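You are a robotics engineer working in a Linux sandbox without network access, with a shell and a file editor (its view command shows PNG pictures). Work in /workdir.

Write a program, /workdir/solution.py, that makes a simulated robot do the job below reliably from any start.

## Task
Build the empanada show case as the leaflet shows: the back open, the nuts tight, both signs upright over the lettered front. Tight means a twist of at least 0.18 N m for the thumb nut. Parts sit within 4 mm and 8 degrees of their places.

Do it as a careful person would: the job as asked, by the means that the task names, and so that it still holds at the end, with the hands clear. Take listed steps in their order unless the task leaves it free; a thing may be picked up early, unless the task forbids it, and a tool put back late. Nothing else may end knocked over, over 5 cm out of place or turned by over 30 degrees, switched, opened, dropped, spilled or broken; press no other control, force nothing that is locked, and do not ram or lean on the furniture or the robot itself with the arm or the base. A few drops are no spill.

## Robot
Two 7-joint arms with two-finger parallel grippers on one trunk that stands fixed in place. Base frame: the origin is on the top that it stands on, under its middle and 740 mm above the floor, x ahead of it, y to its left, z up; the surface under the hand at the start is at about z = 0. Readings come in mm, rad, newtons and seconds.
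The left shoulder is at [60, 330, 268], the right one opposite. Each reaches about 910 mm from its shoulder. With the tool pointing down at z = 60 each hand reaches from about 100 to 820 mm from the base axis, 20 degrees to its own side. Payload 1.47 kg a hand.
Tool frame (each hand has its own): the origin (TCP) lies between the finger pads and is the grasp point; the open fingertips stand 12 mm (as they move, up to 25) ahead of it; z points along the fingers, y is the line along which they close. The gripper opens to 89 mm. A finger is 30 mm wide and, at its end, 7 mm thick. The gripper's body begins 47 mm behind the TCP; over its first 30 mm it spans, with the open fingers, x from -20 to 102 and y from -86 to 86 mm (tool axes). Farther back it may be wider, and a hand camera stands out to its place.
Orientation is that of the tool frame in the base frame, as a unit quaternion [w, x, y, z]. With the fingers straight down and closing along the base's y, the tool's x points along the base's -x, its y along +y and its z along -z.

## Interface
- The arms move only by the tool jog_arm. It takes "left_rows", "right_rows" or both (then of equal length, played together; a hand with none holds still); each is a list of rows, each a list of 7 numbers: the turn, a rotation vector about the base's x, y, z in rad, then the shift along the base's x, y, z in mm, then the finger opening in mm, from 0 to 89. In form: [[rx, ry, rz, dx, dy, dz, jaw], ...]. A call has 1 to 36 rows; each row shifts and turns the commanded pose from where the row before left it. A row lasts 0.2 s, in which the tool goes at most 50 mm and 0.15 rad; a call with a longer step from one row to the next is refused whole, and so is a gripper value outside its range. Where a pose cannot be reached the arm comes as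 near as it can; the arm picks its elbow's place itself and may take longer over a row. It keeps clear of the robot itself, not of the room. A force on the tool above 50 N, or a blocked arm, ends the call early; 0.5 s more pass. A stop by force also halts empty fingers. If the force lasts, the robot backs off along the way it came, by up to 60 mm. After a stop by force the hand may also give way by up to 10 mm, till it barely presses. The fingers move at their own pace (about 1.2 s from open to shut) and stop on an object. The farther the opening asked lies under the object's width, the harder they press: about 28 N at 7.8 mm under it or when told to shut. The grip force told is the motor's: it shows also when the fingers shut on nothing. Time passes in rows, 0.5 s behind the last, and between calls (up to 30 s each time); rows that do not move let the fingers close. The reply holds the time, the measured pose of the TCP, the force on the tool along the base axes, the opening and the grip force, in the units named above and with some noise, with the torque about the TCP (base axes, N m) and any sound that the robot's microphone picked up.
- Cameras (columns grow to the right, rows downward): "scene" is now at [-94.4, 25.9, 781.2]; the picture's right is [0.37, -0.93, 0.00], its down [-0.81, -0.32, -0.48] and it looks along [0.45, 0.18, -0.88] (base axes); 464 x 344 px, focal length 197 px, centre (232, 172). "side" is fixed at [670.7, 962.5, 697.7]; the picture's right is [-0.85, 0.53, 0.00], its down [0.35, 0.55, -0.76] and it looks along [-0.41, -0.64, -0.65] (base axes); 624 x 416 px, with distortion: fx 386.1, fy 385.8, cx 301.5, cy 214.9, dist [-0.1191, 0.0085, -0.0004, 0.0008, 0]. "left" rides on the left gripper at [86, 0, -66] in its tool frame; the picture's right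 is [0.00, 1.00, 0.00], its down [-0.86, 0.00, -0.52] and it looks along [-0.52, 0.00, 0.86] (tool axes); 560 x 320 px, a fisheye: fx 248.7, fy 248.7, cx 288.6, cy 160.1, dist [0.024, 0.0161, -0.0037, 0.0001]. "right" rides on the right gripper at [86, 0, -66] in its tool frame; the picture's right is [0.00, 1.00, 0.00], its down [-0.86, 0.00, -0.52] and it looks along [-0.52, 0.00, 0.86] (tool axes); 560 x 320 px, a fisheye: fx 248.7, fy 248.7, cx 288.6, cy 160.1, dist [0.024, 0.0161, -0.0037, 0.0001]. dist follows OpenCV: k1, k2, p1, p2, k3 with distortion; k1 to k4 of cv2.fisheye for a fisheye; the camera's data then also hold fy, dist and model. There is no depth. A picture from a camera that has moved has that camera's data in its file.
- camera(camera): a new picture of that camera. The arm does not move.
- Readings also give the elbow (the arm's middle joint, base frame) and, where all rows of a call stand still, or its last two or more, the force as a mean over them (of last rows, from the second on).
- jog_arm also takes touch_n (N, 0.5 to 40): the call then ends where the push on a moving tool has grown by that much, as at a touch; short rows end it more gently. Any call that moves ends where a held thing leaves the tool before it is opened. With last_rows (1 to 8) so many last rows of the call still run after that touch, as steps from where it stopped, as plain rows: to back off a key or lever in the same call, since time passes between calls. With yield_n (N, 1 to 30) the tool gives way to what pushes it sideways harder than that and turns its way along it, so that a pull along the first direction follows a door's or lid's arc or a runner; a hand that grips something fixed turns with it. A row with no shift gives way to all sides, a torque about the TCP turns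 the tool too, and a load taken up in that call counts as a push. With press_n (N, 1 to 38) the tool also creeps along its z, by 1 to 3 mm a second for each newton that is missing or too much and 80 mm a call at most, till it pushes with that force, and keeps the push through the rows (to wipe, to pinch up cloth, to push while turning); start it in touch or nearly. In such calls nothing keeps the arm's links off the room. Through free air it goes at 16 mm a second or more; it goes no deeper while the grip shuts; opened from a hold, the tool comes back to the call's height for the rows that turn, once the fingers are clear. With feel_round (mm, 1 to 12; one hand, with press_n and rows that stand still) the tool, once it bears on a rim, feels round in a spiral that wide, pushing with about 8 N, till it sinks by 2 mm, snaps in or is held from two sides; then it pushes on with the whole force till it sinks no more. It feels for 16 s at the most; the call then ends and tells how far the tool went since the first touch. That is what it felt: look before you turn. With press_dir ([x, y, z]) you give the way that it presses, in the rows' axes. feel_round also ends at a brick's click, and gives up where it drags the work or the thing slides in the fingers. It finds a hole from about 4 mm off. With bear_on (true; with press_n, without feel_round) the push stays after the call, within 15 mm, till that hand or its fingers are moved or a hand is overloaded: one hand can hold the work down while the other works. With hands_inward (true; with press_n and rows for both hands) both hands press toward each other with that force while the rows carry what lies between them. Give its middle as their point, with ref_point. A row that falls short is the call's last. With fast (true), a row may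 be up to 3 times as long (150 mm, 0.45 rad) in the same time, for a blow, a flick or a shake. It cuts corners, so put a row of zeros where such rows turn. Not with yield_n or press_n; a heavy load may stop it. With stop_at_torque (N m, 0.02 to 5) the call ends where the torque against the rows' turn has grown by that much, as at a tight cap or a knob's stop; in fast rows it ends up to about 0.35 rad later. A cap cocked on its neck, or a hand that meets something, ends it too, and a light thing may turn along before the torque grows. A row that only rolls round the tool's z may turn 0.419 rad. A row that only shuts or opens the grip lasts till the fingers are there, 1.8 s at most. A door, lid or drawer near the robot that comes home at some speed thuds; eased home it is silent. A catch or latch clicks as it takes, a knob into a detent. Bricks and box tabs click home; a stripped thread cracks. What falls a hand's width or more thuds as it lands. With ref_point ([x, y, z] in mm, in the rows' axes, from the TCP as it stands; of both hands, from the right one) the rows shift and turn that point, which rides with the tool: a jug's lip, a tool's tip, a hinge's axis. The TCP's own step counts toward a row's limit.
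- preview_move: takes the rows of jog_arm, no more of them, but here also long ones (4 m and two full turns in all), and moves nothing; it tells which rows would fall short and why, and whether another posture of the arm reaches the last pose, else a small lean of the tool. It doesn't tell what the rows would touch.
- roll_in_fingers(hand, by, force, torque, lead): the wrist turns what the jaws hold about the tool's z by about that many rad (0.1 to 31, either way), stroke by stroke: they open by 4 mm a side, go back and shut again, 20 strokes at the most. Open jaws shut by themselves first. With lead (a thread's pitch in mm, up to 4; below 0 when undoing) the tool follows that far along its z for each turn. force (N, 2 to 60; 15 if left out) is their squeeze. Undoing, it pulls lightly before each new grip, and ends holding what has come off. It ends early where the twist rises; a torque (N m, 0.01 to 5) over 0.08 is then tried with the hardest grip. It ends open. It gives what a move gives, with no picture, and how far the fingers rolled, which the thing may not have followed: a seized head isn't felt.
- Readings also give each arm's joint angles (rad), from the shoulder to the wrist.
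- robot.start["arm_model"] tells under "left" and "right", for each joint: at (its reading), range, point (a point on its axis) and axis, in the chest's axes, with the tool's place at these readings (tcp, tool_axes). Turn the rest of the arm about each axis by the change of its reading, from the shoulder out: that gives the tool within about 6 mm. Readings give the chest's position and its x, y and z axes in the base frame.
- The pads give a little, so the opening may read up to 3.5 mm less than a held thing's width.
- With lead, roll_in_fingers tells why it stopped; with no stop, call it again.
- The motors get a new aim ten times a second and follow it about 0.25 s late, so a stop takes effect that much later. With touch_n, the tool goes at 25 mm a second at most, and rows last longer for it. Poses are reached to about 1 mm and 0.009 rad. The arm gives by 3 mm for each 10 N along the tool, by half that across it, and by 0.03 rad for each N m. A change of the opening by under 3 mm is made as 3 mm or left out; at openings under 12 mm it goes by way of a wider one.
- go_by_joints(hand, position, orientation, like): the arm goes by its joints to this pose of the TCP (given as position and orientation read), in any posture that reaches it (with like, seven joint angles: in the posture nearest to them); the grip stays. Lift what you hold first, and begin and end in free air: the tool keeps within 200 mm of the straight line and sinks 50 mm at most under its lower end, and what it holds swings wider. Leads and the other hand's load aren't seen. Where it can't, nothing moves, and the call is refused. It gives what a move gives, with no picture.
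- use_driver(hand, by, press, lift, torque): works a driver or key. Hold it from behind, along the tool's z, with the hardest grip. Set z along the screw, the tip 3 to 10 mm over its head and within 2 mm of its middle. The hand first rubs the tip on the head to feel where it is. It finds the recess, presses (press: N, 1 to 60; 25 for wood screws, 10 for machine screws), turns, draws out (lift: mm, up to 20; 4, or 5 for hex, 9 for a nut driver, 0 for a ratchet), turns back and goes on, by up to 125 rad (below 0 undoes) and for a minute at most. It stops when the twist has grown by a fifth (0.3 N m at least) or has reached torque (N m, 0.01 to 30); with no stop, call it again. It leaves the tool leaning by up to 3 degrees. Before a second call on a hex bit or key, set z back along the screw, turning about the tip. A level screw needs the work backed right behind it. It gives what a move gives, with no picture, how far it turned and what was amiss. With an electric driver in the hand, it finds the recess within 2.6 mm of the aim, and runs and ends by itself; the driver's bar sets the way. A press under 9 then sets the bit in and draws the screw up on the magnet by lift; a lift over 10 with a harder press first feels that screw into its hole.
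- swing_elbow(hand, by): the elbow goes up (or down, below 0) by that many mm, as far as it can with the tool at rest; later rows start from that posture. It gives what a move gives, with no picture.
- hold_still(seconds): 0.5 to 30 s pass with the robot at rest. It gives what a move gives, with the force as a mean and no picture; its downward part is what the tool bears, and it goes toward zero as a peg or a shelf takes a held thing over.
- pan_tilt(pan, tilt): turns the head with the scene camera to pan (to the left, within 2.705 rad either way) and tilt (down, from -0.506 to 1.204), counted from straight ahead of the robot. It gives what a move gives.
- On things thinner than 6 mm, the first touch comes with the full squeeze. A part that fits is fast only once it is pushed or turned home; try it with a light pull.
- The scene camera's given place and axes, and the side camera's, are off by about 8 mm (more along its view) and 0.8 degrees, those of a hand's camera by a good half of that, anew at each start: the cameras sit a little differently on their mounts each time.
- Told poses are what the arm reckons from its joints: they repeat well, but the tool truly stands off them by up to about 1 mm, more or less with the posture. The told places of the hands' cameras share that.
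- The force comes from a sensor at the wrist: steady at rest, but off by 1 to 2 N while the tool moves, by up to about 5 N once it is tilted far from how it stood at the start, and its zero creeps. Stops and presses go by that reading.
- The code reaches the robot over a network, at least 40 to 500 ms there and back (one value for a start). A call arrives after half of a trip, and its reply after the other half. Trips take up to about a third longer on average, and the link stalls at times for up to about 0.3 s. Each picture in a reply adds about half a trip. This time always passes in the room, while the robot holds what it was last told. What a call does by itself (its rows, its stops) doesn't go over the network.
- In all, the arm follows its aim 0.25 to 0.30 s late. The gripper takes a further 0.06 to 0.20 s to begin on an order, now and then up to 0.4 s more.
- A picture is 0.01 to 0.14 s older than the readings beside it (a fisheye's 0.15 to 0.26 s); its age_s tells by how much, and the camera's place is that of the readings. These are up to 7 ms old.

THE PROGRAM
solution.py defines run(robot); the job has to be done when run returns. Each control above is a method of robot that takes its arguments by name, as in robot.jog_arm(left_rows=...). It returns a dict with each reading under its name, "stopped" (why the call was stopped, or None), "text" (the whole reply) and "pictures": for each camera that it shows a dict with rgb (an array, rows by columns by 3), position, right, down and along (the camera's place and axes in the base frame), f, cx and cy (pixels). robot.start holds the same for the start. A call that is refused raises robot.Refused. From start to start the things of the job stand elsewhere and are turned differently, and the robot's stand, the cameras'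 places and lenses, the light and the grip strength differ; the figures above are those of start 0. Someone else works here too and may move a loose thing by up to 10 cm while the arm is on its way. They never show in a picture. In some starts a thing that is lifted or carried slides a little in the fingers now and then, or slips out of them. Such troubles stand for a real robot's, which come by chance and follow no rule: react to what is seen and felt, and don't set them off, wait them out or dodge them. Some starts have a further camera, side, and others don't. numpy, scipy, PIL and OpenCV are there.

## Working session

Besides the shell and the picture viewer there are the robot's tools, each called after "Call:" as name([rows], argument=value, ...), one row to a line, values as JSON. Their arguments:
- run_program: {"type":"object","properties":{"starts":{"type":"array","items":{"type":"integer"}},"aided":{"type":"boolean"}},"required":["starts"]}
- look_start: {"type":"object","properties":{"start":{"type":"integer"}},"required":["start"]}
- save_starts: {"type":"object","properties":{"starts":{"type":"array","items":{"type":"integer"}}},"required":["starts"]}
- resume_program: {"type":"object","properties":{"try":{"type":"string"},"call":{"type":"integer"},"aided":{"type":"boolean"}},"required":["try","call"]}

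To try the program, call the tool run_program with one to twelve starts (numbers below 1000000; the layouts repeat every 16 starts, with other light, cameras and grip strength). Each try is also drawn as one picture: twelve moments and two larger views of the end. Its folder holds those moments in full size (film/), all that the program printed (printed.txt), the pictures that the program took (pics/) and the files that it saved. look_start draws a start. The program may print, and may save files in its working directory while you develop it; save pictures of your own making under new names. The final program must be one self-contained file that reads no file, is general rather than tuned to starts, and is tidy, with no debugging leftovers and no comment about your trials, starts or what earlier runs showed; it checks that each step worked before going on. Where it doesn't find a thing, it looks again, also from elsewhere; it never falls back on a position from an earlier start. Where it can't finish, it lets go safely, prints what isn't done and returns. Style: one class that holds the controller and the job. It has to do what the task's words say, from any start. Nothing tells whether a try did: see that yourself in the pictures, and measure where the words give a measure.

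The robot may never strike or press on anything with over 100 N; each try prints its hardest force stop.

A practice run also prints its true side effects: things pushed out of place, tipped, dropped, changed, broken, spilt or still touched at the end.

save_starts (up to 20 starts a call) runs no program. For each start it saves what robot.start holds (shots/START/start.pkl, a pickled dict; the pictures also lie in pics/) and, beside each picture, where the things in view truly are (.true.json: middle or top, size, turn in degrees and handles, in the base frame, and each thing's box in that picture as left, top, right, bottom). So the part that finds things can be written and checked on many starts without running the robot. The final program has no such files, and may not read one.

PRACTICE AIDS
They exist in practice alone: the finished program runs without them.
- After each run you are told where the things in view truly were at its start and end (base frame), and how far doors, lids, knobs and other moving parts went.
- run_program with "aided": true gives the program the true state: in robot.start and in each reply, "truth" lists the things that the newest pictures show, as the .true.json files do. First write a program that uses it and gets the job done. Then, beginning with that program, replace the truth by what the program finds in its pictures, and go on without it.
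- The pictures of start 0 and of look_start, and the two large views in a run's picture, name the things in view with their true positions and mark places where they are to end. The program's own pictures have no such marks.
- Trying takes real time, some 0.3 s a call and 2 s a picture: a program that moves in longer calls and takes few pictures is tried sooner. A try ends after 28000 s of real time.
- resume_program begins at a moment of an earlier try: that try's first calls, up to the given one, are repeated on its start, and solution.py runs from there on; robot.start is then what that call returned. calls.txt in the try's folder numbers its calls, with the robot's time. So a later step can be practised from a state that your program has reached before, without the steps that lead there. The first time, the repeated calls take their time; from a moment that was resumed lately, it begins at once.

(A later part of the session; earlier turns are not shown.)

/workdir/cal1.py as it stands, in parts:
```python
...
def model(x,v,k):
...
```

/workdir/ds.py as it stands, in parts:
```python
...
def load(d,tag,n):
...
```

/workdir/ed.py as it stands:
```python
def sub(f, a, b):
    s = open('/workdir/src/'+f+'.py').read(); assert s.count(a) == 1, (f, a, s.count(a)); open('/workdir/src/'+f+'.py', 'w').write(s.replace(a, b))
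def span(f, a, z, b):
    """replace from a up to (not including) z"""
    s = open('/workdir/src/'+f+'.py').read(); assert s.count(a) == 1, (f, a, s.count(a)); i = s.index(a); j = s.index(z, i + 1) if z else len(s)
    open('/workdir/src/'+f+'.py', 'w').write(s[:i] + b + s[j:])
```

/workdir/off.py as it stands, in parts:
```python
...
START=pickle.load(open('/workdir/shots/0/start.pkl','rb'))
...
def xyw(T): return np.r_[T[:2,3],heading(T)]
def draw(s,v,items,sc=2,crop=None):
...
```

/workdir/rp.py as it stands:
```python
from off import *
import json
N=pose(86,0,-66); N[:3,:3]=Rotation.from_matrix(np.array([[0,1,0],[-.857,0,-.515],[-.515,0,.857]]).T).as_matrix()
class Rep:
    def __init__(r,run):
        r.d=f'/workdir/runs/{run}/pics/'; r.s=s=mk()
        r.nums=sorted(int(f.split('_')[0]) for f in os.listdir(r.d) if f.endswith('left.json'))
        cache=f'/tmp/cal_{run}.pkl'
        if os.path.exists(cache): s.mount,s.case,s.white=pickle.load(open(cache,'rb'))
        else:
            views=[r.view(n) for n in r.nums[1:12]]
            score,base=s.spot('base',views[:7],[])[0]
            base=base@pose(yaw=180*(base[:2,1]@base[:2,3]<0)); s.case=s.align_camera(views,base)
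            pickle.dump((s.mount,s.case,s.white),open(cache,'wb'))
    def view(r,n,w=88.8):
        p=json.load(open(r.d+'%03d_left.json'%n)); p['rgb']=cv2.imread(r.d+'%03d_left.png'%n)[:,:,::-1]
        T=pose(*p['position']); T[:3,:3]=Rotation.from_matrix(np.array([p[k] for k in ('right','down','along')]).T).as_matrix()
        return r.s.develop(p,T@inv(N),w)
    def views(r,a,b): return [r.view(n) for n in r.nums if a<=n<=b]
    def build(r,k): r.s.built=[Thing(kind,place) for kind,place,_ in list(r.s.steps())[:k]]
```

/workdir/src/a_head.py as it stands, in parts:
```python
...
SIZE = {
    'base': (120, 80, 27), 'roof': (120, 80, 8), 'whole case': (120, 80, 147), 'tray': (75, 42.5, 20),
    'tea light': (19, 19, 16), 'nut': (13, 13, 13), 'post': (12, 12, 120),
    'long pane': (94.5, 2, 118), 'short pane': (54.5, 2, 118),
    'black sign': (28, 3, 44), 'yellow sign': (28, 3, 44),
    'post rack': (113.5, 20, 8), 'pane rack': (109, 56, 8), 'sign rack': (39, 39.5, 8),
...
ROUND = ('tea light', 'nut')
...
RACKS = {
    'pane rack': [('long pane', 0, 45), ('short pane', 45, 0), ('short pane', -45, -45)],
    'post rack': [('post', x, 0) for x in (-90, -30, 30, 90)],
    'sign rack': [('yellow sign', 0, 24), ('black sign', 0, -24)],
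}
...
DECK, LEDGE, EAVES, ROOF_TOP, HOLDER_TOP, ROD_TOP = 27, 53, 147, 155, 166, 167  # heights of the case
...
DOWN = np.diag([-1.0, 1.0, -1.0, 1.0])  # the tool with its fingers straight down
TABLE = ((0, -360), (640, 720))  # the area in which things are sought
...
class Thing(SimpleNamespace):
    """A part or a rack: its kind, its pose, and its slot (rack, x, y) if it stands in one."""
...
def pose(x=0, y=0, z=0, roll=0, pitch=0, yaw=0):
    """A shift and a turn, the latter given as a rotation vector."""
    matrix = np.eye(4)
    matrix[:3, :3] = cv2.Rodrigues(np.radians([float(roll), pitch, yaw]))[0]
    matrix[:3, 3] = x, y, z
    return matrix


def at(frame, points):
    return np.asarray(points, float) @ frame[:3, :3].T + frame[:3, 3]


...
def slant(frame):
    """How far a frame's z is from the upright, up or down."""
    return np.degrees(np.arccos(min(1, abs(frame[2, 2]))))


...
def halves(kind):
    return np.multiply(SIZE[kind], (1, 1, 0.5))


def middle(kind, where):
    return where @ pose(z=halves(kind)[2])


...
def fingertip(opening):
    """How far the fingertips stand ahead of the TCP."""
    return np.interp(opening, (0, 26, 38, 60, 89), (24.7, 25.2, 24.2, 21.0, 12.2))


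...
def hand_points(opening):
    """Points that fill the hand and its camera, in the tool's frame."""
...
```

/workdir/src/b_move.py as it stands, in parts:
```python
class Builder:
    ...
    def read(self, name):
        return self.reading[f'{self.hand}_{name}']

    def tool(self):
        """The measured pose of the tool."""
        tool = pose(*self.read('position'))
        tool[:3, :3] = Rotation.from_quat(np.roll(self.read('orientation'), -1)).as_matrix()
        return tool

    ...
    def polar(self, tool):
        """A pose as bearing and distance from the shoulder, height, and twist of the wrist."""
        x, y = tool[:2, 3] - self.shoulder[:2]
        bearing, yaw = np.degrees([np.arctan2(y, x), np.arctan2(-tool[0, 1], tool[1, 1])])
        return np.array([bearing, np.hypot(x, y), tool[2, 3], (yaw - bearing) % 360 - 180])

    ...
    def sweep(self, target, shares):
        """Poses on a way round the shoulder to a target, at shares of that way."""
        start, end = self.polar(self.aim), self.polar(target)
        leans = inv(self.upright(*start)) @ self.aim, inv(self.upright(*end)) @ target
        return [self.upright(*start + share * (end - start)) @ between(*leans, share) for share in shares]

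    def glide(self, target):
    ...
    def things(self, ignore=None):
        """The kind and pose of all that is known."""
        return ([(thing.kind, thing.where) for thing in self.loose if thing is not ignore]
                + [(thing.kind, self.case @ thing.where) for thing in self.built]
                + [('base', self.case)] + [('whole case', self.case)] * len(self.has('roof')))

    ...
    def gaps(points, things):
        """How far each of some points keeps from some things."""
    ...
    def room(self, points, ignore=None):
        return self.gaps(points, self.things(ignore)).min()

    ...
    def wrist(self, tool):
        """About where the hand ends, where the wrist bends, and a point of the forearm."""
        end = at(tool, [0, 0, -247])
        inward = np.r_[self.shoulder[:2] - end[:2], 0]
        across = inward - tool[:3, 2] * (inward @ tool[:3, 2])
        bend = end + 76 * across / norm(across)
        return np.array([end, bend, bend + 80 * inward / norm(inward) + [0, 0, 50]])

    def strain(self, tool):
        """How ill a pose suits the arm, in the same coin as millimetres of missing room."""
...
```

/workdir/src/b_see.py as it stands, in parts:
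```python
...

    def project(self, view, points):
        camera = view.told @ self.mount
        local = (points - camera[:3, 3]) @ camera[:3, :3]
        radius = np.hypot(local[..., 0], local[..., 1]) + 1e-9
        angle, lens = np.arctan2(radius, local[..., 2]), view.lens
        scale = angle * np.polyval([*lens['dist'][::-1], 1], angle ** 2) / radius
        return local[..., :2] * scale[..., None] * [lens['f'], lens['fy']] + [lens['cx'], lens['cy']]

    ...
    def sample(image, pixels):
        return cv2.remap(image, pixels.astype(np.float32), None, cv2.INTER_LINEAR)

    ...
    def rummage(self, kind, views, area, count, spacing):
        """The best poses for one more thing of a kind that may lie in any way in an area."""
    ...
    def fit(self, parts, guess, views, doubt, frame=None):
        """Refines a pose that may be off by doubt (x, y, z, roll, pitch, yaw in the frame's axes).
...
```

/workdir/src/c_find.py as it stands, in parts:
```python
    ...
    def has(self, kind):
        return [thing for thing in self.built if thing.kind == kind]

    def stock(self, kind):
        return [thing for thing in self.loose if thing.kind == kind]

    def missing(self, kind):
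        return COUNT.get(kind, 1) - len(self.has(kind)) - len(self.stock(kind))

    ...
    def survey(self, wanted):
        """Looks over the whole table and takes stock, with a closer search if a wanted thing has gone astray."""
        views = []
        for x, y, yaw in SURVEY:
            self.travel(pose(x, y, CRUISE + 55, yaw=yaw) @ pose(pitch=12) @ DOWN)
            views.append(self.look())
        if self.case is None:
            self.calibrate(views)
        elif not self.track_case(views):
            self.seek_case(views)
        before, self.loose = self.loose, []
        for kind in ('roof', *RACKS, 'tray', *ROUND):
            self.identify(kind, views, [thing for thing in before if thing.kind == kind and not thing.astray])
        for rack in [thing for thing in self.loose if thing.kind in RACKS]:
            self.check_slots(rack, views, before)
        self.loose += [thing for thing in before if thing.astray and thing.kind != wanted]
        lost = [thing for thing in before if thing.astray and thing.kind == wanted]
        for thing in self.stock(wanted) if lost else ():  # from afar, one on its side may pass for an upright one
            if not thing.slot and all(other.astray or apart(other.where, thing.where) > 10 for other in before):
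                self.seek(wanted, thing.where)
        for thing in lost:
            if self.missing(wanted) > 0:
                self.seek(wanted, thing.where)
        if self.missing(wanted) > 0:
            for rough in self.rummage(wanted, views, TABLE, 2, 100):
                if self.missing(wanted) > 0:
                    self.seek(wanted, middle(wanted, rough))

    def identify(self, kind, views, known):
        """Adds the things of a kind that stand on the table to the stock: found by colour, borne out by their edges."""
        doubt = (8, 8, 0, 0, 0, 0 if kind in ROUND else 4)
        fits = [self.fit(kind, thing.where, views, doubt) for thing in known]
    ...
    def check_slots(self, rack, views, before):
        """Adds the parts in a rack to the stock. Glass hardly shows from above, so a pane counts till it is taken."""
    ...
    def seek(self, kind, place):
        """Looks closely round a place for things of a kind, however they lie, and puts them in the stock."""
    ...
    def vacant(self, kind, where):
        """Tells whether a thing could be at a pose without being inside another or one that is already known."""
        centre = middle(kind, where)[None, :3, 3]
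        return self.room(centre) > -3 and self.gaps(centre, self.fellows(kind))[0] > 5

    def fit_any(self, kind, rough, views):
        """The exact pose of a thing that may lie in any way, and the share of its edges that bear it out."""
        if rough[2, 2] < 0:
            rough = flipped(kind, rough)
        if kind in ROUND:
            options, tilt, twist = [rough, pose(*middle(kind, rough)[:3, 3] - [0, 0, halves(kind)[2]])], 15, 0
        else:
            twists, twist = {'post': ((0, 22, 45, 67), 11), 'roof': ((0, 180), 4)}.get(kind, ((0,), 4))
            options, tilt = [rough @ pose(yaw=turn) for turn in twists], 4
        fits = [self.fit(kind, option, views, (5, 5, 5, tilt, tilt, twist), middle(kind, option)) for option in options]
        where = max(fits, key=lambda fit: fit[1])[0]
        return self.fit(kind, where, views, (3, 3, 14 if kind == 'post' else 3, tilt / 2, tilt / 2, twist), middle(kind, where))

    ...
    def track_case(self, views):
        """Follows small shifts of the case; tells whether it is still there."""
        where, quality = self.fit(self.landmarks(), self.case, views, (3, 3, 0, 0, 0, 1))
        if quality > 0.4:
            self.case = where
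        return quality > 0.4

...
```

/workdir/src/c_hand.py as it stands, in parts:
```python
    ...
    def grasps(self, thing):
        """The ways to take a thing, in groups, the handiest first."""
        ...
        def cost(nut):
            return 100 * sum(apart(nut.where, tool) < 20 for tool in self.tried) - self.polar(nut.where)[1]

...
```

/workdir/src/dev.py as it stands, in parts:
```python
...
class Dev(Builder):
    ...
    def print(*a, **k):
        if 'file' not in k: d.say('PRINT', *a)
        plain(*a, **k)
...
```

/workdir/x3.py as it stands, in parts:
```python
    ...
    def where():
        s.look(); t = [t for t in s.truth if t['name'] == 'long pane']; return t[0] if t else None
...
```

View /workdir/o1.png

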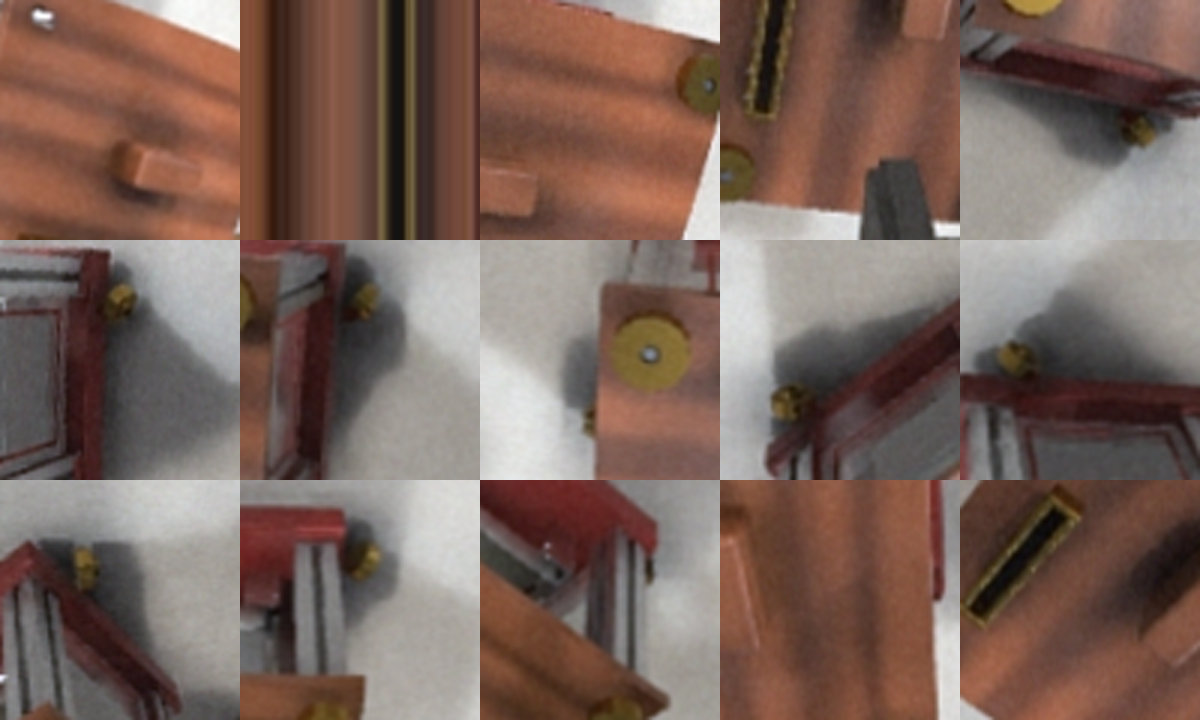

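```bash
cd /workdir; sed -n 57,105p src/b_see.py; sed -n 160,237p src/b_see.py; cat > t2.py <<'E'
from rp import *
print(START['arm_model']['left']['axis'][6],START['arm_model']['right']['axis'][6],START['arm_model']['left']['range'][6])
r=Rep('044_start221'); s=r.s; r.build(13)
S,V=r.views(673,692),r.views(696,717)
s.track_case(S); print(xyw(s.case))
for kind in ('roof',*RACKS,'tray',*ROUND): s.identify(kind,S,[])
print([(t.kind,t.where[:2,3].round()) for t in s.loose])
t0=time.time(); print([middle('nut',w)[:3,3] for w in s.rummage('nut',S,TABLE,4,100)],time.time()-t0)
t0=time.time(); R=s.rummage('nut',V,np.array([445,125])+[[-190],[190]],8,15); print(time.time()-t0)
for w in R:
    f,q=s.fit_any('nut',w,V); f2,q2=s.fit_any('nut',f,V); print(middle('nut',w)[:3,3],middle('nut',f2)[:3,3],f2[:3,2],round(q,2),round(q2,2),s.vacant('nut',f2))
E
python3 t2.py
```

```text
    def chart(self, views, names, plan, height, weight=0.05):
        """Tints on a level plane, averaged over the views that show each spot."""
        points = np.dstack([plan, np.full(plan.shape[:2], height)])
        totals = dict.fromkeys(names, 0)
        for view in views:
            pixels, sight = self.project(view, points), view.told[:3, 3] - points
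            seen = self.sample(view.free, pixels) * sight[..., 2] ** 2 / (sight ** 2).sum(2)
            weight += seen
            for name in names:
                value = self.sample(self.tints(view)[name], pixels)
                if name == 'ring':  # the edges' strength and doubled direction
                    slope = cv2.Sobel(value, -1, 1, 0) + 1j * cv2.Sobel(value, -1, 0, 1)
                    value = slope ** 2 / (abs(slope) ** 2 + 0.02)
                totals[name] += seen * value
        return {name: total / weight for name, total in totals.items()}

    def spot(self, kind, views, taken, count=1, area=TABLE, floor=0):
        """The best places for a kind of thing in an area, as (score, pose), outside the taken things."""
        cell = 1.5 if kind in ROUND else 4
        plan = np.dstack(np.meshgrid(*(np.arange(low, high, cell) for low, high in zip(*area))))
        rows, layers = stencil(kind), []
        charts = {height: self.chart(views, {row[0] for row in rows if row[1] == height}, plan, floor + height)
                  for height in {row[1] for row in rows}}
        for tint, height, weight, points in rows:
            chart, points = charts[height][tint], points @ [1, 1j] / cell
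            if tint == 'ring':
                doubled = weight * points ** 2 / abs(points) ** 2
                layers += [(chart.real, doubled.real, points), (chart.imag, doubled.imag, points)]
            else:
                layers.append((chart, np.full(len(points), weight), points))
        half = int(max(abs(points).max() for _, _, points in layers)) + 2
        size = 2 * half + 1
        best, best_yaw = np.full(plan.shape[:2], -1.0), np.zeros(plan.shape[:2])
        for yaw in [0] if kind in ROUND else range(0, 360 if kind == 'roof' else 180, 4):
            score = 0
            for chart, weights, points in layers:
                turned = np.round(points * np.exp(1j * np.radians(yaw)) + half * (1 + 1j))
                kernel = np.bincount((turned.imag * size + turned.real).astype(int), weights, size ** 2) / len(points)
                score += cv2.filter2D(np.float32(chart), -1, kernel.reshape(size, size), borderType=cv2.BORDER_CONSTANT)
            best_yaw[score > best], best = yaw, np.maximum(best, score)
        found = []
        while len(found) < count:
            for other, where in taken:
                local = (plan - where[:2, 3]) @ where[:2, :2]
                best[(abs(local) < np.add(SIZE[other][:2], 0.6 * SIZE[kind][1])).all(2)] = -1
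            index = np.unravel_index(best.argmax(), best.shape)
            found.append((best[index], pose(*plan[index], floor, yaw=best_yaw[index])))
            taken = [(kind, found[-1][1])]
        return found

    def probe(self, view, parts, where, reach):
        """The edges of a thing in a view, with the contrast found along each one's normal.

        The thing is given by its kind, or as a list of (kind, pose) of its parts.
        """
        eye = (view.told @ self.mount)[:3, 3]
        edges = np.vstack([moved(place, outline(kind, at(inv(where @ place), eye), slant(where) > 20))
                           for kind, place in ([(parts, pose())] if isinstance(parts, str) else parts)])
        points = at(where, edges[:, :3])
        pixels = self.project(view, points)
        along = self.project(view, at(where, edges[:, :3] + 0.3 * edges[:, 3:6])) - pixels
        along /= norm(along, axis=1)[:, None] + 1e-9
        normal = along[:, ::-1] * [1, -1]
        steps = np.arange(-2 * reach - 2, 2 * reach + 3) / 2
        path = pixels[:, None] + steps[:, None] * normal[:, None]
        colour = sum(self.sample(view.rgb, path + k * along[:, None]) for k in (-1, 0, 1)) / 3
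        slope = (colour[:, 4:] + colour[:, 3:-1] - colour[:, 1:-3] - colour[:, :-4]) / 3
        contrast = np.where(edges[:, 6:].any(1)[:, None], np.einsum('ijk,ik->ij', slope, edges[:, 6:]),
                            norm(slope, axis=2) / 1.7) * self.sample(view.free, path[:, 2:-2])
        seen = self.sample(view.free, pixels[None])[0] > 0
        return SimpleNamespace(view=view, points=points[seen], pixels=pixels[seen], normal=normal[seen],
                               contrast=contrast[seen], steps=steps[2:-2])

    @staticmethod
    def peaks(probe):
        """For each edge, the offset in pixels to the clearest contrast near it, and whether there is one."""
        value, steps = probe.contrast, probe.steps
        crest = (value[:, 1:-1] >= value[:, :-2]) & (value[:, 1:-1] >= value[:, 2:])
        index = (value[:, 1:-1] * crest * np.exp(-0.6 * (steps[1:-1] / steps[-1]) ** 2)).argmax(1) + 1
        before, top, after = (value[np.arange(len(value)), index + k] for k in (-1, 0, 1))
        offset = steps[index] + 0.25 * np.clip((before - after) / np.minimum(before - 2 * top + after, -1e-6), -1, 1)
        return offset, (top >= np.maximum(before, after)) & (top > 3)

    def slopes(self, probe, moves):
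        """How far each edge shifts along its normal, in pixels, under each of some small moves."""
        return np.array([((self.project(probe.view, at(move, probe.points)) - probe.pixels) * probe.normal).sum(1)
                         for move in moves]).T

    @staticmethod
    def solve(slopes, offsets, stiffness, drift):
        """A least-squares step that gives little weight to stray edges; stiffness holds back the drift."""
        step = np.zeros(slopes.shape[1])
        for spread in (1.5, 0.8, 0.5, 0.5):
            weighted = slopes.T / (1 + ((offsets - slopes @ step) / spread) ** 2)
            step = np.linalg.solve(weighted @ slopes + np.diag(stiffness), weighted @ offsets - stiffness * drift)
        return step

    def fit(self, parts, guess, views, doubt, frame=None):
        """Refines a pose that may be off by doubt (x, y, z, roll, pitch, yaw in the frame's axes).

        Returns the pose and the share of the visible edges that the pictures bear out.
        """
        frame = guess if frame is None else frame
        free = np.flatnonzero(doubt)
        axes, doubt, change = np.eye(6)[free], np.array(doubt, float)[free], np.zeros(len(free))
        moves = [frame @ pose(*axis / 10) @ inv(frame) for axis in axes]
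        for search in (1, 0.25, 0, 0, 0):
            where = frame @ pose(*change @ axes) @ inv(frame) @ guess
            probes = [self.probe(view, parts, where, 40 if search else 2) for view in views]
            if sum(len(probe.points) for probe in probes) < 12:
                return guess, 0.0
            slopes = 10 * np.vstack([self.slopes(probe, moves) for probe in probes])
            if search:
                pixels = search * doubt * np.percentile(abs(slopes), 90, axis=0)
                counts = np.clip(np.ceil(pixels / 0.8), 1, 11 if len(free) < 4 else 3).astype(int)
                trials = block(-counts, counts, 1) * search * doubt / counts
                trials = trials[np.random.default_rng(0).permutation(len(trials))[:15000]]
                value = np.vstack([probe.contrast for probe in probes]).clip(0)
                value = cv2.GaussianBlur(value / (value + 10), (21, 1), max(0.5, (pixels / counts).max()))
                cells = (np.clip(2 * batch @ slopes.T + 80.5, 0, 160).astype(int) for batch in np.array_split(trials, 20))
                score = np.concatenate([value[np.arange(len(value)), batch].mean(1) for batch in cells])
                change += trials[(score - 0.01 * norm((change + trials) / doubt, axis=1)).argmax()]
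            else:
                offsets, found = map(np.concatenate, zip(*map(self.peaks, probes)))
                change += self.solve(slopes[found], offsets[found], 1 / doubt ** 2, change)
        return frame @ pose(*change @ axes) @ inv(frame) @ guess, np.mean(found & (abs(offsets) < 1))

[0.0001, 0.0007, 1.0] [0.0012, 0.0002, -1.0] [-3.05433, 3.05433]
[369.58 209.71 -98.29]
[('pane rack', array([249., 579.])), ('post rack', array([ 223., -167.])), ('sign rack', array([163., 104.])), ('nut', array([ 330., -180.]))]
[array([189.38,  94.63,  33.2 ])] 12.140172719955444
4.052338123321533
[315.84 195.65 168.17] [323.31 195.97 171.35] [-0.56  0.08  0.83] 0.61 0.63 True
[291.96 118.23 176.35] [287.22 120.19 179.73] [-0.45 -0.13  0.88] 0.49 0.52 True
[309.91 155.13 167.79] [317.   156.64 165.26] [-0.18 -0.12  0.98] 0.48 0.47 True
[327.2  276.38 168.6 ] [331.89 274.04 163.47] [-0.15  0.26  0.95] 0.57 0.59 True
[396.43  68.26  16.65] [398.13  74.66  10.46] [ 0.16 -0.36  0.92] 0.39 0.41 True
```

```bash
cd /workdir; python3 - <<'E'
from ed import *
sub('b_see', """    def project(self, view, points):
""", """    def in_sight(self, view, points):
        \"\"\"Tells for each of some points whether a view shows it past the roofed case.\"\"\"
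        if not self.has('roof') or points[..., 2].min(initial=ROOF_TOP) > EAVES:
            return np.ones(points.shape[:-1], bool)
        eye = at(inv(self.case), view.told[:3, 3])
        sight = at(inv(self.case), points) - eye + 1e-6
        half_x, half_y, top = np.subtract(SIZE['whole case'], 2)
        low, high = ([-half_x, -half_y, -20] - eye) / sight, ([half_x, half_y, top] - eye) / sight
        return np.minimum(low, high).max(-1) > np.minimum(np.maximum(low, high).min(-1), 1)

    def project(self, view, points):
""")
sub('b_see', """            seen = self.sample(view.free, pixels) * sight[..., 2] ** 2 / (sight ** 2).sum(2)
""", """            seen = self.sample(view.free, pixels) * self.in_sight(view, points) * sight[..., 2] ** 2 / (sight ** 2).sum(2)
""")
sub('b_see', """        seen = self.sample(view.free, pixels[None])[0] > 0
""", """        seen = (self.sample(view.free, pixels[None])[0] > 0) & self.in_sight(view, points)
""")
E
python3 t2.py; grep -n "^def rim_pinches" -A16 src/a_head.py; grep -n "^def outline" -A45 src/a_head.py; grep -n "^def cloud" -A32 src/a_head.py
```

```text
[0.0001, 0.0007, 1.0] [0.0012, 0.0002, -1.0] [-3.05433, 3.05433]
[369.58 209.71 -98.29]
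[('pane rack', array([249., 579.])), ('post rack', array([ 223., -167.])), ('sign rack', array([163., 104.])), ('nut', array([ 330., -180.]))]
[array([190.84,  93.26,  39.71])] 14.075884342193604
4.002856969833374
[396.91  67.19  16.39] [395.4   60.17  26.03] [0.08 0.94 0.34] 0.57 0.56 True
236:def rim_pinches(kind, where, lean, inset):
237-    """Tool poses that take a round thing by its rim, leaning by an angle from its upright.
238-
239-    Its middle lies inside the fingertips' corner that is away from the camera, by an inset.
240-    """
241-    centre = where @ pose(z=(SIZE[kind][2] + COLLAR * (kind == 'nut')) / 2)
242-    spin = np.degrees(np.arctan2(where[2, 1], where[2, 0]))  # keeps the fingers' closing line level
243-    return [centre @ pose(yaw=spin + turn) @ pose(pitch=-lean) @ pose(inset - 16, 0, 27 - 1.25 * inset) @ DOWN
244-            for turn in (turns(kind) if slant(where) < 45 else (0, 180))]
245-
246-
247-def edge_bites(kind, where):
248-    """Places at which a pane can be taken and then stood upright.
249-
250-    Each is the pane's pose with that edge as its top, a frame on the edge with z towards the hand and y on the
251-    upper side, the turn of the hand that keeps its camera off the pane, and how far the hand is from square.
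252-    """
345:def outline(kind, eye, fallen):
346-    """The edges of a thing that show from an eye, both in the thing's frame."""
347-    if kind == 'ring':
348-        return tube(circle(0, 0, 3, 21.9, 20, YELLOW), 2.2, eye)
349-    if kind == 'rod':
350-        return tube(line((0, 0, 60), (0, 0, 150), 14), 2.8, eye)
351-    if kind == 'rod tip':
352-        return np.vstack([tube(line((0, 0, 155), (0, 0, 165), 5), 2.8, eye), circle(0, 0, ROD_TOP, 2.5, 8)])
353-    half_x, half_y, height = SIZE[kind]
354-    if kind == 'base':
355-        bound = rim(half_x - 2.8, half_y - 2.8, height - 2.8, 28, 4, RED, 3.8, eye)
356-        facing = bound[bound[:, 2] < 10, :]
357-        brow = np.c_[facing[:, :2] + 1.8 * facing[:, [4, 3]] * [1, -1], np.full(len(facing), height - 0.7), facing[:, 3:]]
358-        return np.vstack([rounded(bound, 2.8, eye), brow])
359-    if kind == 'roof':
360-        return np.vstack([rounded(rim(half_x - 0.5, half_y - 0.5, height - 0.5, 4, 5, WARM, 0.5, eye), 0.5, eye)]
361-                         + [rim(28.7, 3.6, HOLDER_TOP - EAVES, 1.5, 3, DARK, x=x, y=y) for x, y in HOLDERS.values()])
362-    if kind in RACKS:
363-        return rim(half_x, half_y, height, 4, 4, WARM, 0, eye)
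364-    if kind == 'tray':
365-        sides, bends = rim(73.8, 41, height - 0.2, 8, 5, DARK), circle(0, 0, height - 0.2, 6.5, 48, DARK)
366-        bends[:, :2] += np.sign(bends[:, :2]) * [67.3, 34.5]
367-        wall_shows = np.cross(sides[:, 3:6], eye - sides[:, :3])[:, 2] > 0.05 * eye[2]
368-        return np.vstack([sides[wall_shows], bends[np.arange(48) % 12 > 0]])
369-    if kind in ROUND:
370-        low = COLLAR * (kind == 'nut')
371-        edges = [drum(half_x, low, height, 40, eye)]
372-        if fallen:
373-            edges.append(tube(line((0, 0, low), (0, 0, height), 4), half_x, eye))
374-        if kind == 'nut' and eye[2] > height:
375-            edges.append(circle(0, 0, height, 3, 16))
376-        if kind == 'nut' and eye[2] < 0:
377-            collar = np.vstack([circle(0, 0, z, 7, 24) for z in (0, low)])
378-            near = ((eye - collar[:, :3]) * collar[:, :3])[:, :2].sum(1) > 2.8 * norm(eye[:2])
379-            edges += [circle(0, 0, 0, 3.7, 16), collar[near]]
380-        return np.vstack(edges)
381-    if kind == 'post' and fallen:
382-        slot = np.vstack([line((12, y, 5), (12, y, height - 5), 8) for y in (-3.2, 3.2)])
383-        return np.vstack([moved(pose(yaw=turn), slot) for turn in turns(kind) if at(pose(yaw=-turn), eye)[0] > 0.4 * norm(eye[:2])]
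384-                         + [silhouette(kind, eye, ANY)])
385-    if kind == 'post':
386-        quarter = np.vstack([line((11.7, -11, height), (11.7, -4, height), 4),
387-                             line((11.7, 4, height), (11.7, 11, height), 4),
388-                             line((11, -3.2, height), (8, -3.2, height), 2),
389-                             line((8, 3.2, height), (11, 3.2, height), 2),
390-                             line((6.8, -2.5, height), (6.8, 2.5, height), 2),
428:def cloud(kind):
429-    """How a thing looks in space: its tint, and points about its middle that have that tint and that have not."""
430-    if kind in PANES:
431-        inside = trim(kind)[::2, :3] - [0, 0, halves(kind)[2]]
432-        return 'trim', inside, np.vstack([inside[::2] * 0.75, inside[1::2] * 1.25])
433-    half = halves(kind)
434-    spread = (half + 14) * (half > half.min() if kind != 'post' else 1)  # a flat thing counts as its middle plane
435-    points = np.random.default_rng(0).uniform(-spread, spread, (3000, 3))
436-    beyond = norm(points, axis=1) - half[0] if kind in ROUND else np.where(spread, abs(points) - half, -99).max(1)
437-    tint = {'post': 'ribbed', 'black sign': 'black', 'tray': 'dark', 'roof': 'wood'}.get(kind, 'yellow')
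438-    return tint, points[(-12 < beyond) & (beyond < -2)][:50], points[(3 < beyond) & (beyond < 12)][:70]
```

```bash
cd /workdir; cat > t3.py <<'E'
from rp import *
r=Rep('044_start221'); s=r.s; r.build(13)
S,V=r.views(673,692),r.views(696,717)
s.track_case(S)
c=np.array([396.9,67.2,13]); best=[]
for turn in range(0,360,30):
    t0=time.time(); o=pose(*c,yaw=turn)@pose(pitch=90)@pose(z=-6.5)
    w,q=s.fit('nut',o,V,(5,5,5,15,15,0),middle('nut',o)); w2,q2=s.fit('nut',w,V,(3,3,3,7.5,7.5,0),middle('nut',w))
    print(turn,middle('nut',w2)[:3,3],w2[:3,2],round(q,2),round(q2,2),round(time.time()-t0,2)); best.append((q2,w2))
w=max(best,key=lambda b:b[0])[1]
print(at(inv(s.case),middle('nut',w)[:3,3]), w[:3,2]@s.case[:3,:3])
cv2.imwrite('o1.png',np.hstack([draw(s,v,[('nut',w)],5,220) for v in V[1:5]+S[4:7]])[:,:,::-1])
pickle.dump(w,open('/tmp/w221.pkl','wb'))
E
python3 t3.py
```

```text
0 [391.9   69.83  11.18] [0.95 0.29 0.07] 0.51 0.51 0.21
30 [393.58  70.64  11.68] [ 0.69  0.73 -0.02] 0.7 0.71 0.26
60 [393.57  70.63  11.73] [ 0.68  0.73 -0.01] 0.65 0.71 0.31
90 [389.28  64.37  11.52] [ 0.1   0.98 -0.16] 0.46 0.45 0.25
120 [394.86  59.99  15.21] [-0.79  0.6  -0.08] 0.49 0.48 0.21
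150 [398.39  59.52  16.86] [-0.87  0.47  0.19] 0.5 0.49 0.26
180 [397.66  62.32  13.43] [-0.94  0.28  0.21] 0.45 0.46 0.21
210 [396.24  73.8   12.17] [-0.69 -0.72  0.02] 0.62 0.62 0.21
240 [393.42  69.39  10.95] [-0.35 -0.86 -0.38] 0.45 0.47 0.22
270 [393.64  64.9   18.68] [ 0.08 -0.98 -0.16] 0.49 0.48 0.23
300 [394.23  61.29  18.97] [ 0.83 -0.55 -0.05] 0.5 0.53 0.22
330 [394.47  61.43  17.89] [ 0.86 -0.5  -0.11] 0.51 0.53 0.23
[134.15  43.8   11.68] [-0.82  0.57 -0.02]
```

View /workdir/o1.png

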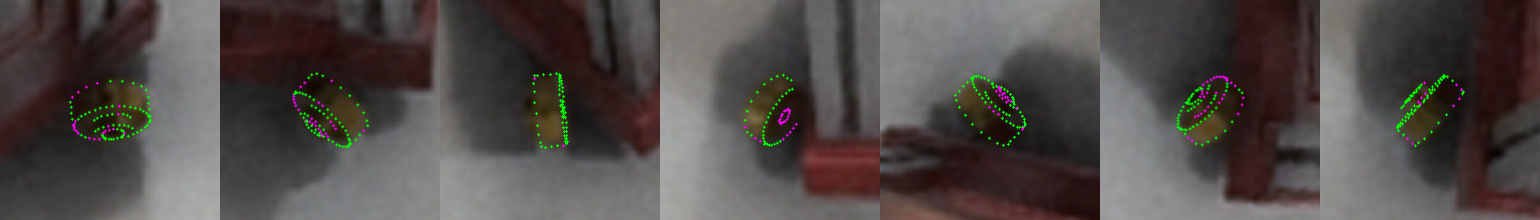

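```bash
cd /workdir; python3 - <<'E'
from ed import *
sub('c_find', """            options, tilt, twist = [rough, pose(*middle(kind, rough)[:3, 3] - [0, 0, halves(kind)[2]])], 15, 0
""", """            centre, foot = pose(*middle(kind, rough)[:3, 3]), pose(z=-halves(kind)[2])
            options, tilt, twist = [rough, centre @ foot], 15, 0
            if kind == 'nut' and centre[2, 3] < 25:  # on its rim, it may face any way
                options += [centre @ pose(yaw=turn) @ pose(pitch=90) @ foot for turn in range(0, 360, 30)]
""")
sub('c_find', """                    self.seek(wanted, middle(wanted, rough))
""", """                    self.seek(wanted, middle(wanted, rough))
        for x in (-130, 130):  # the case hides much from afar
            if self.missing(wanted) > 0 and not self.stock(wanted):
                self.seek(wanted, self.case @ pose(x))
""")
sub('b_move', """        start, end = self.polar(self.aim), self.polar(target)
""", """        start, end = self.polar(self.aim), self.polar(target)
        wound = np.degrees(self.read('joint angles')[6]) * self.model['axis'][6][2]
        start[3] += 360 * round((wound - start[3]) / 360)  # the wrist has to go back the way it came
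""")
E
cat > t4.py <<'E'
from rp import *
r=Rep('044_start221'); s=r.s; r.build(13)
S,V=r.views(673,692),r.views(696,717)
s.track_case(S)
for kind in ('roof',*RACKS,'tray',*ROUND): s.identify(kind,S,[])
for rack in [t for t in s.loose if t.kind=='sign rack']: s.check_slots(rack,S,[])
s.look_round=lambda place: V
t0=time.time(); s.seek('nut',pose(445,125)); print(time.time()-t0,[(t.kind,middle(t.kind,t.where)[:3,3],t.where[:3,2]) for t in s.stock('nut')])
nut=[t for t in s.stock('nut') if t.astray][0]
s.aim=pose(400,100,315)@DOWN
for g in s.grasps(nut): print([(round(s.cost(t,46,nut)),round(slant(t)),round(s.polar(t)[3])) if s.cost(t,46,nut)<1e9 else 'inf' for t in g])
upright = pose(*middle('nut', nut.where)[:3, 3] - [0, 0, SIZE['nut'][0] - 3])
G=s.grasps(Thing('nut',upright))[0]
G=sorted(G,key=lambda tool: s.strain(tool) + 999 * (tool[2, 2] > -0.47))[:240]
R=sorted(((s.cost(t,46,nut),k) for k,t in enumerate(G)))
print(sum(c<1e9 for c,k in R))
for c,k in R[:8]:
    t=G[k]; print(round(c) if c<1e9 else c,'slant %.0f twist %.0f'%(slant(t),s.polar(t)[3]),'closing vs axis %.0f'%np.degrees(np.arccos(abs(t[:3,1]@nut.where[:3,2]))),t[:3,3],'room %.1f'%s.room(at(t,hand_points(46)),nut))
E
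python3 t4.py; grep -n "^def hand_points" -A22 src/a_head.py
```

```text
9.09331226348877 [('nut', array([ 329.53, -180.27,    6.5 ]), array([0., 0., 1.])), ('nut', array([393.6 ,  70.63,  13.  ]), array([ 0.69,  0.73, -0.  ]))]
['inf', 'inf']
['inf', 'inf']
['inf', 'inf']
0
inf slant 0 twist -127 closing vs axis 58 [393.6   70.63  31.5 ] room -50.3
inf slant 0 twist -112 closing vs axis 73 [393.6   70.63  31.5 ] room -50.5
inf slant 0 twist -97 closing vs axis 88 [393.6   70.63  31.5 ] room -42.3
inf slant 0 twist -82 closing vs axis 77 [393.6   70.63  31.5 ] room -38.5
inf slant 0 twist -67 closing vs axis 62 [393.6   70.63  31.5 ] room -38.5
inf slant 0 twist -52 closing vs axis 47 [393.6   70.63  31.5 ] room -38.5
inf slant 0 twist -37 closing vs axis 32 [393.6   70.63  31.5 ] room -38.5
inf slant 0 twist -22 closing vs axis 17 [393.6   70.63  31.5 ] room -38.5
179:def hand_points(opening):
180-    """Points that fill the hand and its camera, in the tool's frame."""
181-    gap, tip = opening / 2, fingertip(opening)
182-    finger = np.vstack([block((-15, gap, tip - 14), (15, gap + 8, tip), 6),
183-                        block((-15, gap, tip - 40), (15, gap + 16, tip - 14), 8),
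184-                        block((-15, gap, -47), (15, gap + 44, tip - 42), 8)])
185-    boxes = [((-22, -42 - gap, -77), (22, 42 + gap, -47)), ((-42, -58, -250), (42, 58, -77)),
186-             ((70, -17, -100), (108, 17, -52)), ((-57, -20, -135), (100, 20, -77))]
187-    return np.vstack([finger, finger * [1, -1, 1], *(block(low, high, 10) for low, high in boxes)])
188-
189-
190-def bulk(kind):
191-    """Upright boxes that hold a thing: rows of x, y, half length, half width and height."""
192-    boxes = [(0, 0, *SIZE[kind])]
193-    if kind == 'base':
194-        boxes += [(x, y, 3, 3, ROD_TOP) for x, y in RODS] + [(x, 0, 12, 48, LEDGE + 9) for x in (-70, 70)]
195-    if kind == 'roof':
196-        boxes += [(0, HANDLE, 28, 10, 34)] + [(x, y, 32, 7, 19) for x, y in HOLDERS.values()]
197-    if kind == 'tray':
198-        boxes = [(0, 0, 75, 42.5, 2)] + [box for k in (1, -1) for box in ((71 * k, 0, 4, 42.5, 20), (0, 38.5 * k, 75, 4, 20))]
199-    for part, x, y in RACKS.get(kind, []):
200-        boxes += [(x, y, 3, 3, 26) if part == 'post' else (x, y, SIZE[part][0] + 7, 9, 26 if part in PANES else 20)]
201-    return boxes
```

```bash
cd /workdir; cat >> t4.py <<'E'
pickle.dump((s.case,[(t.kind,t.where,t.slot) for t in s.loose]),open('/tmp/s221.pkl','wb'))
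G=s.grasps(Thing('nut',upright))[0]
print(len(G))
rooms=[s.room(at(t,hand_points(46)),nut) for t in G]
for k in np.argsort(rooms)[::-1][:14]:
    t=G[k]; P=at(t,hand_points(46)); print(k,'cost %.0f'%s.cost(t,46,nut),'slant %.0f twist %.0f strain %.0f'%(slant(t),s.polar(t)[3],s.strain(t)),'closing vs axis %.0f'%np.degrees(np.arccos(abs(t[:3,1]@nut.where[:3,2]))),'z in case',t[:3,2]@s.case[:3,:3],'room %.1f'%rooms[k],'wrist room %.0f'%s.room(s.wrist(t),nut),'minz %.1f'%P[:,2].min())
E
python3 t4.py | tail -15
```

```text
408
115 cost inf slant 30 twist -66 strain 0 closing vs axis 62 z in case [-0.5   0.06 -0.87] room -4.0 wrist room 99 minz 6.7
113 cost inf slant 26 twist -66 strain 0 closing vs axis 62 z in case [-0.44  0.05 -0.9 ] room -4.7 wrist room 99 minz 6.8
131 cost inf slant 30 twist -51 strain 0 closing vs axis 47 z in case [-0.49 -0.07 -0.87] room -4.8 wrist room 99 minz 6.7
310 cost inf slant 54 twist 114 strain 0 closing vs axis 62 z in case [-0.8   0.09 -0.59] room -5.4 wrist room 99 minz 6.2
119 cost inf slant 54 twist -66 strain 0 closing vs axis 62 z in case [-0.8   0.09 -0.59] room -5.4 wrist room 99 minz -25.0
129 cost inf slant 26 twist -51 strain 0 closing vs axis 47 z in case [-0.43 -0.06 -0.9 ] room -5.5 wrist room 99 minz 6.8
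111 cost inf slant 22 twist -66 strain 0 closing vs axis 62 z in case [-0.37  0.04 -0.93] room -5.5 wrist room 99 minz 6.8
127 cost inf slant 22 twist -51 strain 0 closing vs axis 47 z in case [-0.37 -0.05 -0.93] room -6.1 wrist room 99 minz 6.8
326 cost inf slant 54 twist 129 strain 0 closing vs axis 47 z in case [-0.8  -0.12 -0.59] room -6.2 wrist room 99 minz 6.2
135 cost inf slant 54 twist -51 strain 0 closing vs axis 47 z in case [-0.8  -0.12 -0.59] room -6.2 wrist room 99 minz -25.0
109 cost inf slant 32 twist -66 strain 0 closing vs axis 62 z in case [-0.53  0.06 -0.85] room -7.8 wrist room 99 minz 6.7
125 cost inf slant 32 twist -51 strain 0 closing vs axis 47 z in case [-0.52 -0.08 -0.85] room -8.2 wrist room 99 minz 6.7
117 cost inf slant 42 twist -66 strain 0 closing vs axis 62 z in case [-0.66  0.08 -0.74] room -8.8 wrist room 99 minz -0.0
133 cost inf slant 42 twist -51 strain 0 closing vs axis 47 z in case [-0.66 -0.1  -0.74] room -9.0 wrist room 99 minz -0.0
```

```bash
cd /workdir; cat > t5.py <<'E'
from rp import *
r=Rep('044_start221'); s=r.s; r.build(13)
s.case,L=pickle.load(open('/tmp/s221.pkl','rb')); s.loose=[Thing(*t) for t in L]
nut=[t for t in s.stock('nut') if t.astray][0]
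s.aim=pose(400,100,315)@DOWN
upright = pose(*middle('nut', nut.where)[:3, 3] - [0, 0, SIZE['nut'][0] - 3])
G=s.grasps(Thing('nut',upright))[0]
H=hand_points(46)
for k in (115,310,117):
    t=G[k]; g=s.gaps(at(t,H),s.things(nut)); bad=np.argsort(g)[:4]; print(k,H[bad],at(inv(s.case)@t,H[bad]),g[bad]); print('nut in tool',at(inv(t),middle('nut',nut.where)[:3,3]))
print(fingertip(46),fingertip(26),fingertip(13))
E
python3 t5.py
```

```text
115 [[-15.    31.    23.04]
 [-15.    27.    23.04]
 [-15.    23.    23.04]
 [-15.    31.    18.37]] [[116.04  14.74  21.7 ]
 [116.5   18.71  21.7 ]
 [116.97  22.68  21.7 ]
 [118.35  14.47  25.74]] [-3.96 -3.5  -3.03 -1.65]
nut in tool [ 2.    0.   23.27]
310 [[ 15.   -31.    23.04]
 [ 15.   -27.    23.04]
 [ 15.   -23.    23.04]
 [  9.   -31.    23.04]] [[114.61  14.91  30.42]
 [115.08  18.88  30.42]
 [115.54  22.85  30.42]
 [118.11  14.49  25.57]] [-5.39 -4.92 -4.46 -1.89]
nut in tool [-8.53  0.   20.3 ]
117 [[-15.    31.    23.04]
 [-15.    27.    23.04]
 [-15.    23.    23.04]
 [-15.    31.    18.37]] [[111.18  15.31  26.53]
 [111.65  19.28  26.53]
 [112.12  23.25  26.53]
 [114.28  14.94  30.  ]] [-8.82 -8.35 -7.88 -5.72]
nut in tool [ 8.54  0.   20.05]
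23.036363636363635 25.2 24.95
```

```bash
cd /workdir; cat > t6.py <<'E'
from rp import *
from multiprocessing import Pool
r=Rep('044_start221'); s=r.s; r.build(13)
s.case,L=pickle.load(open('/tmp/s221.pkl','rb')); s.loose=[Thing(*t) for t in L if t[0]!='nut']
s.aim=pose(400,100,315)@DOWN
H=hand_points(46); tips=H[H[:,2]>15]
def best(G):
    ok=[t for t in G if s.room(at(t,tips))>-1 and at(t,tips)[:,2].min()>0 and s.strain(t)<60]
    c=[s.cost(t,46) for t in ok]
    return '%d/%s'%(sum(x<1e9 for x in c),'%.0f'%min(c) if c else '-')
def job(a):
    name,p,z=a
    w=pose(*at(s.case,[*p,0])[:2],z)
    G=s.grasps(Thing('nut',w))[0]
    out=[best(G)]
    for x,zz in (((0,-4),(6,-3.5),(9,-4)) if z==0 else ((8,0),(12,-2))):
        out.append(best([t@pose(-x*np.sign(t[2,0]),0,zz) for t in G]))
    return name,p,z,out
A=[(n,p,z) for z in (0,3) for d in ((13.2,16) if z==0 else (7,14)) for n,p in (('right',(120+d,30)),('left',(-120-d,0)),('front',(40,-80-d)),('back',(0,80+d)))]
with Pool(8) as P:
    for o in P.map(job,A): print(o)
E
nproc; time python3 t6.py
```

```text
2
('right', (133.2, 30), 0, ['0/inf', '0/inf', '8/45', '8/34'])
('left', (-133.2, 0), 0, ['0/inf', '0/inf', '8/46', '8/35'])
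('front', (40, -93.2), 0, ['0/inf', '0/inf', '0/-', '0/-'])
('back', (0, 93.2), 0, ['0/inf', '0/inf', '7/82', '8/68'])
('right', (136, 30), 0, ['0/inf', '3/56', '10/34', '13/31'])
('left', (-136, 0), 0, ['0/inf', '3/57', '10/35', '13/32'])
('front', (40, -96), 0, ['0/inf', '0/inf', '0/inf', '1/106'])
('back', (0, 96), 0, ['0/inf', '2/119', '9/68', '13/63'])
('right', (127, 30), 3, ['0/-', '0/-', '4/54'])
('left', (-127, 0), 3, ['0/-', '0/-', '4/55'])
('front', (40, -87), 3, ['0/-', '0/-', '0/-'])
('back', (0, 87), 3, ['0/-', '0/-', '4/87'])
('right', (134, 30), 3, ['0/inf', '6/41', '12/31'])
('left', (-134, 0), 3, ['0/inf', '6/42', '12/32'])
('front', (40, -94), 3, ['0/inf', '0/-', '0/inf'])
('back', (0, 94), 3, ['0/inf', '6/75', '12/63'])
real	0m38.476s
user	1m15.056s
sys	0m0.169s
```

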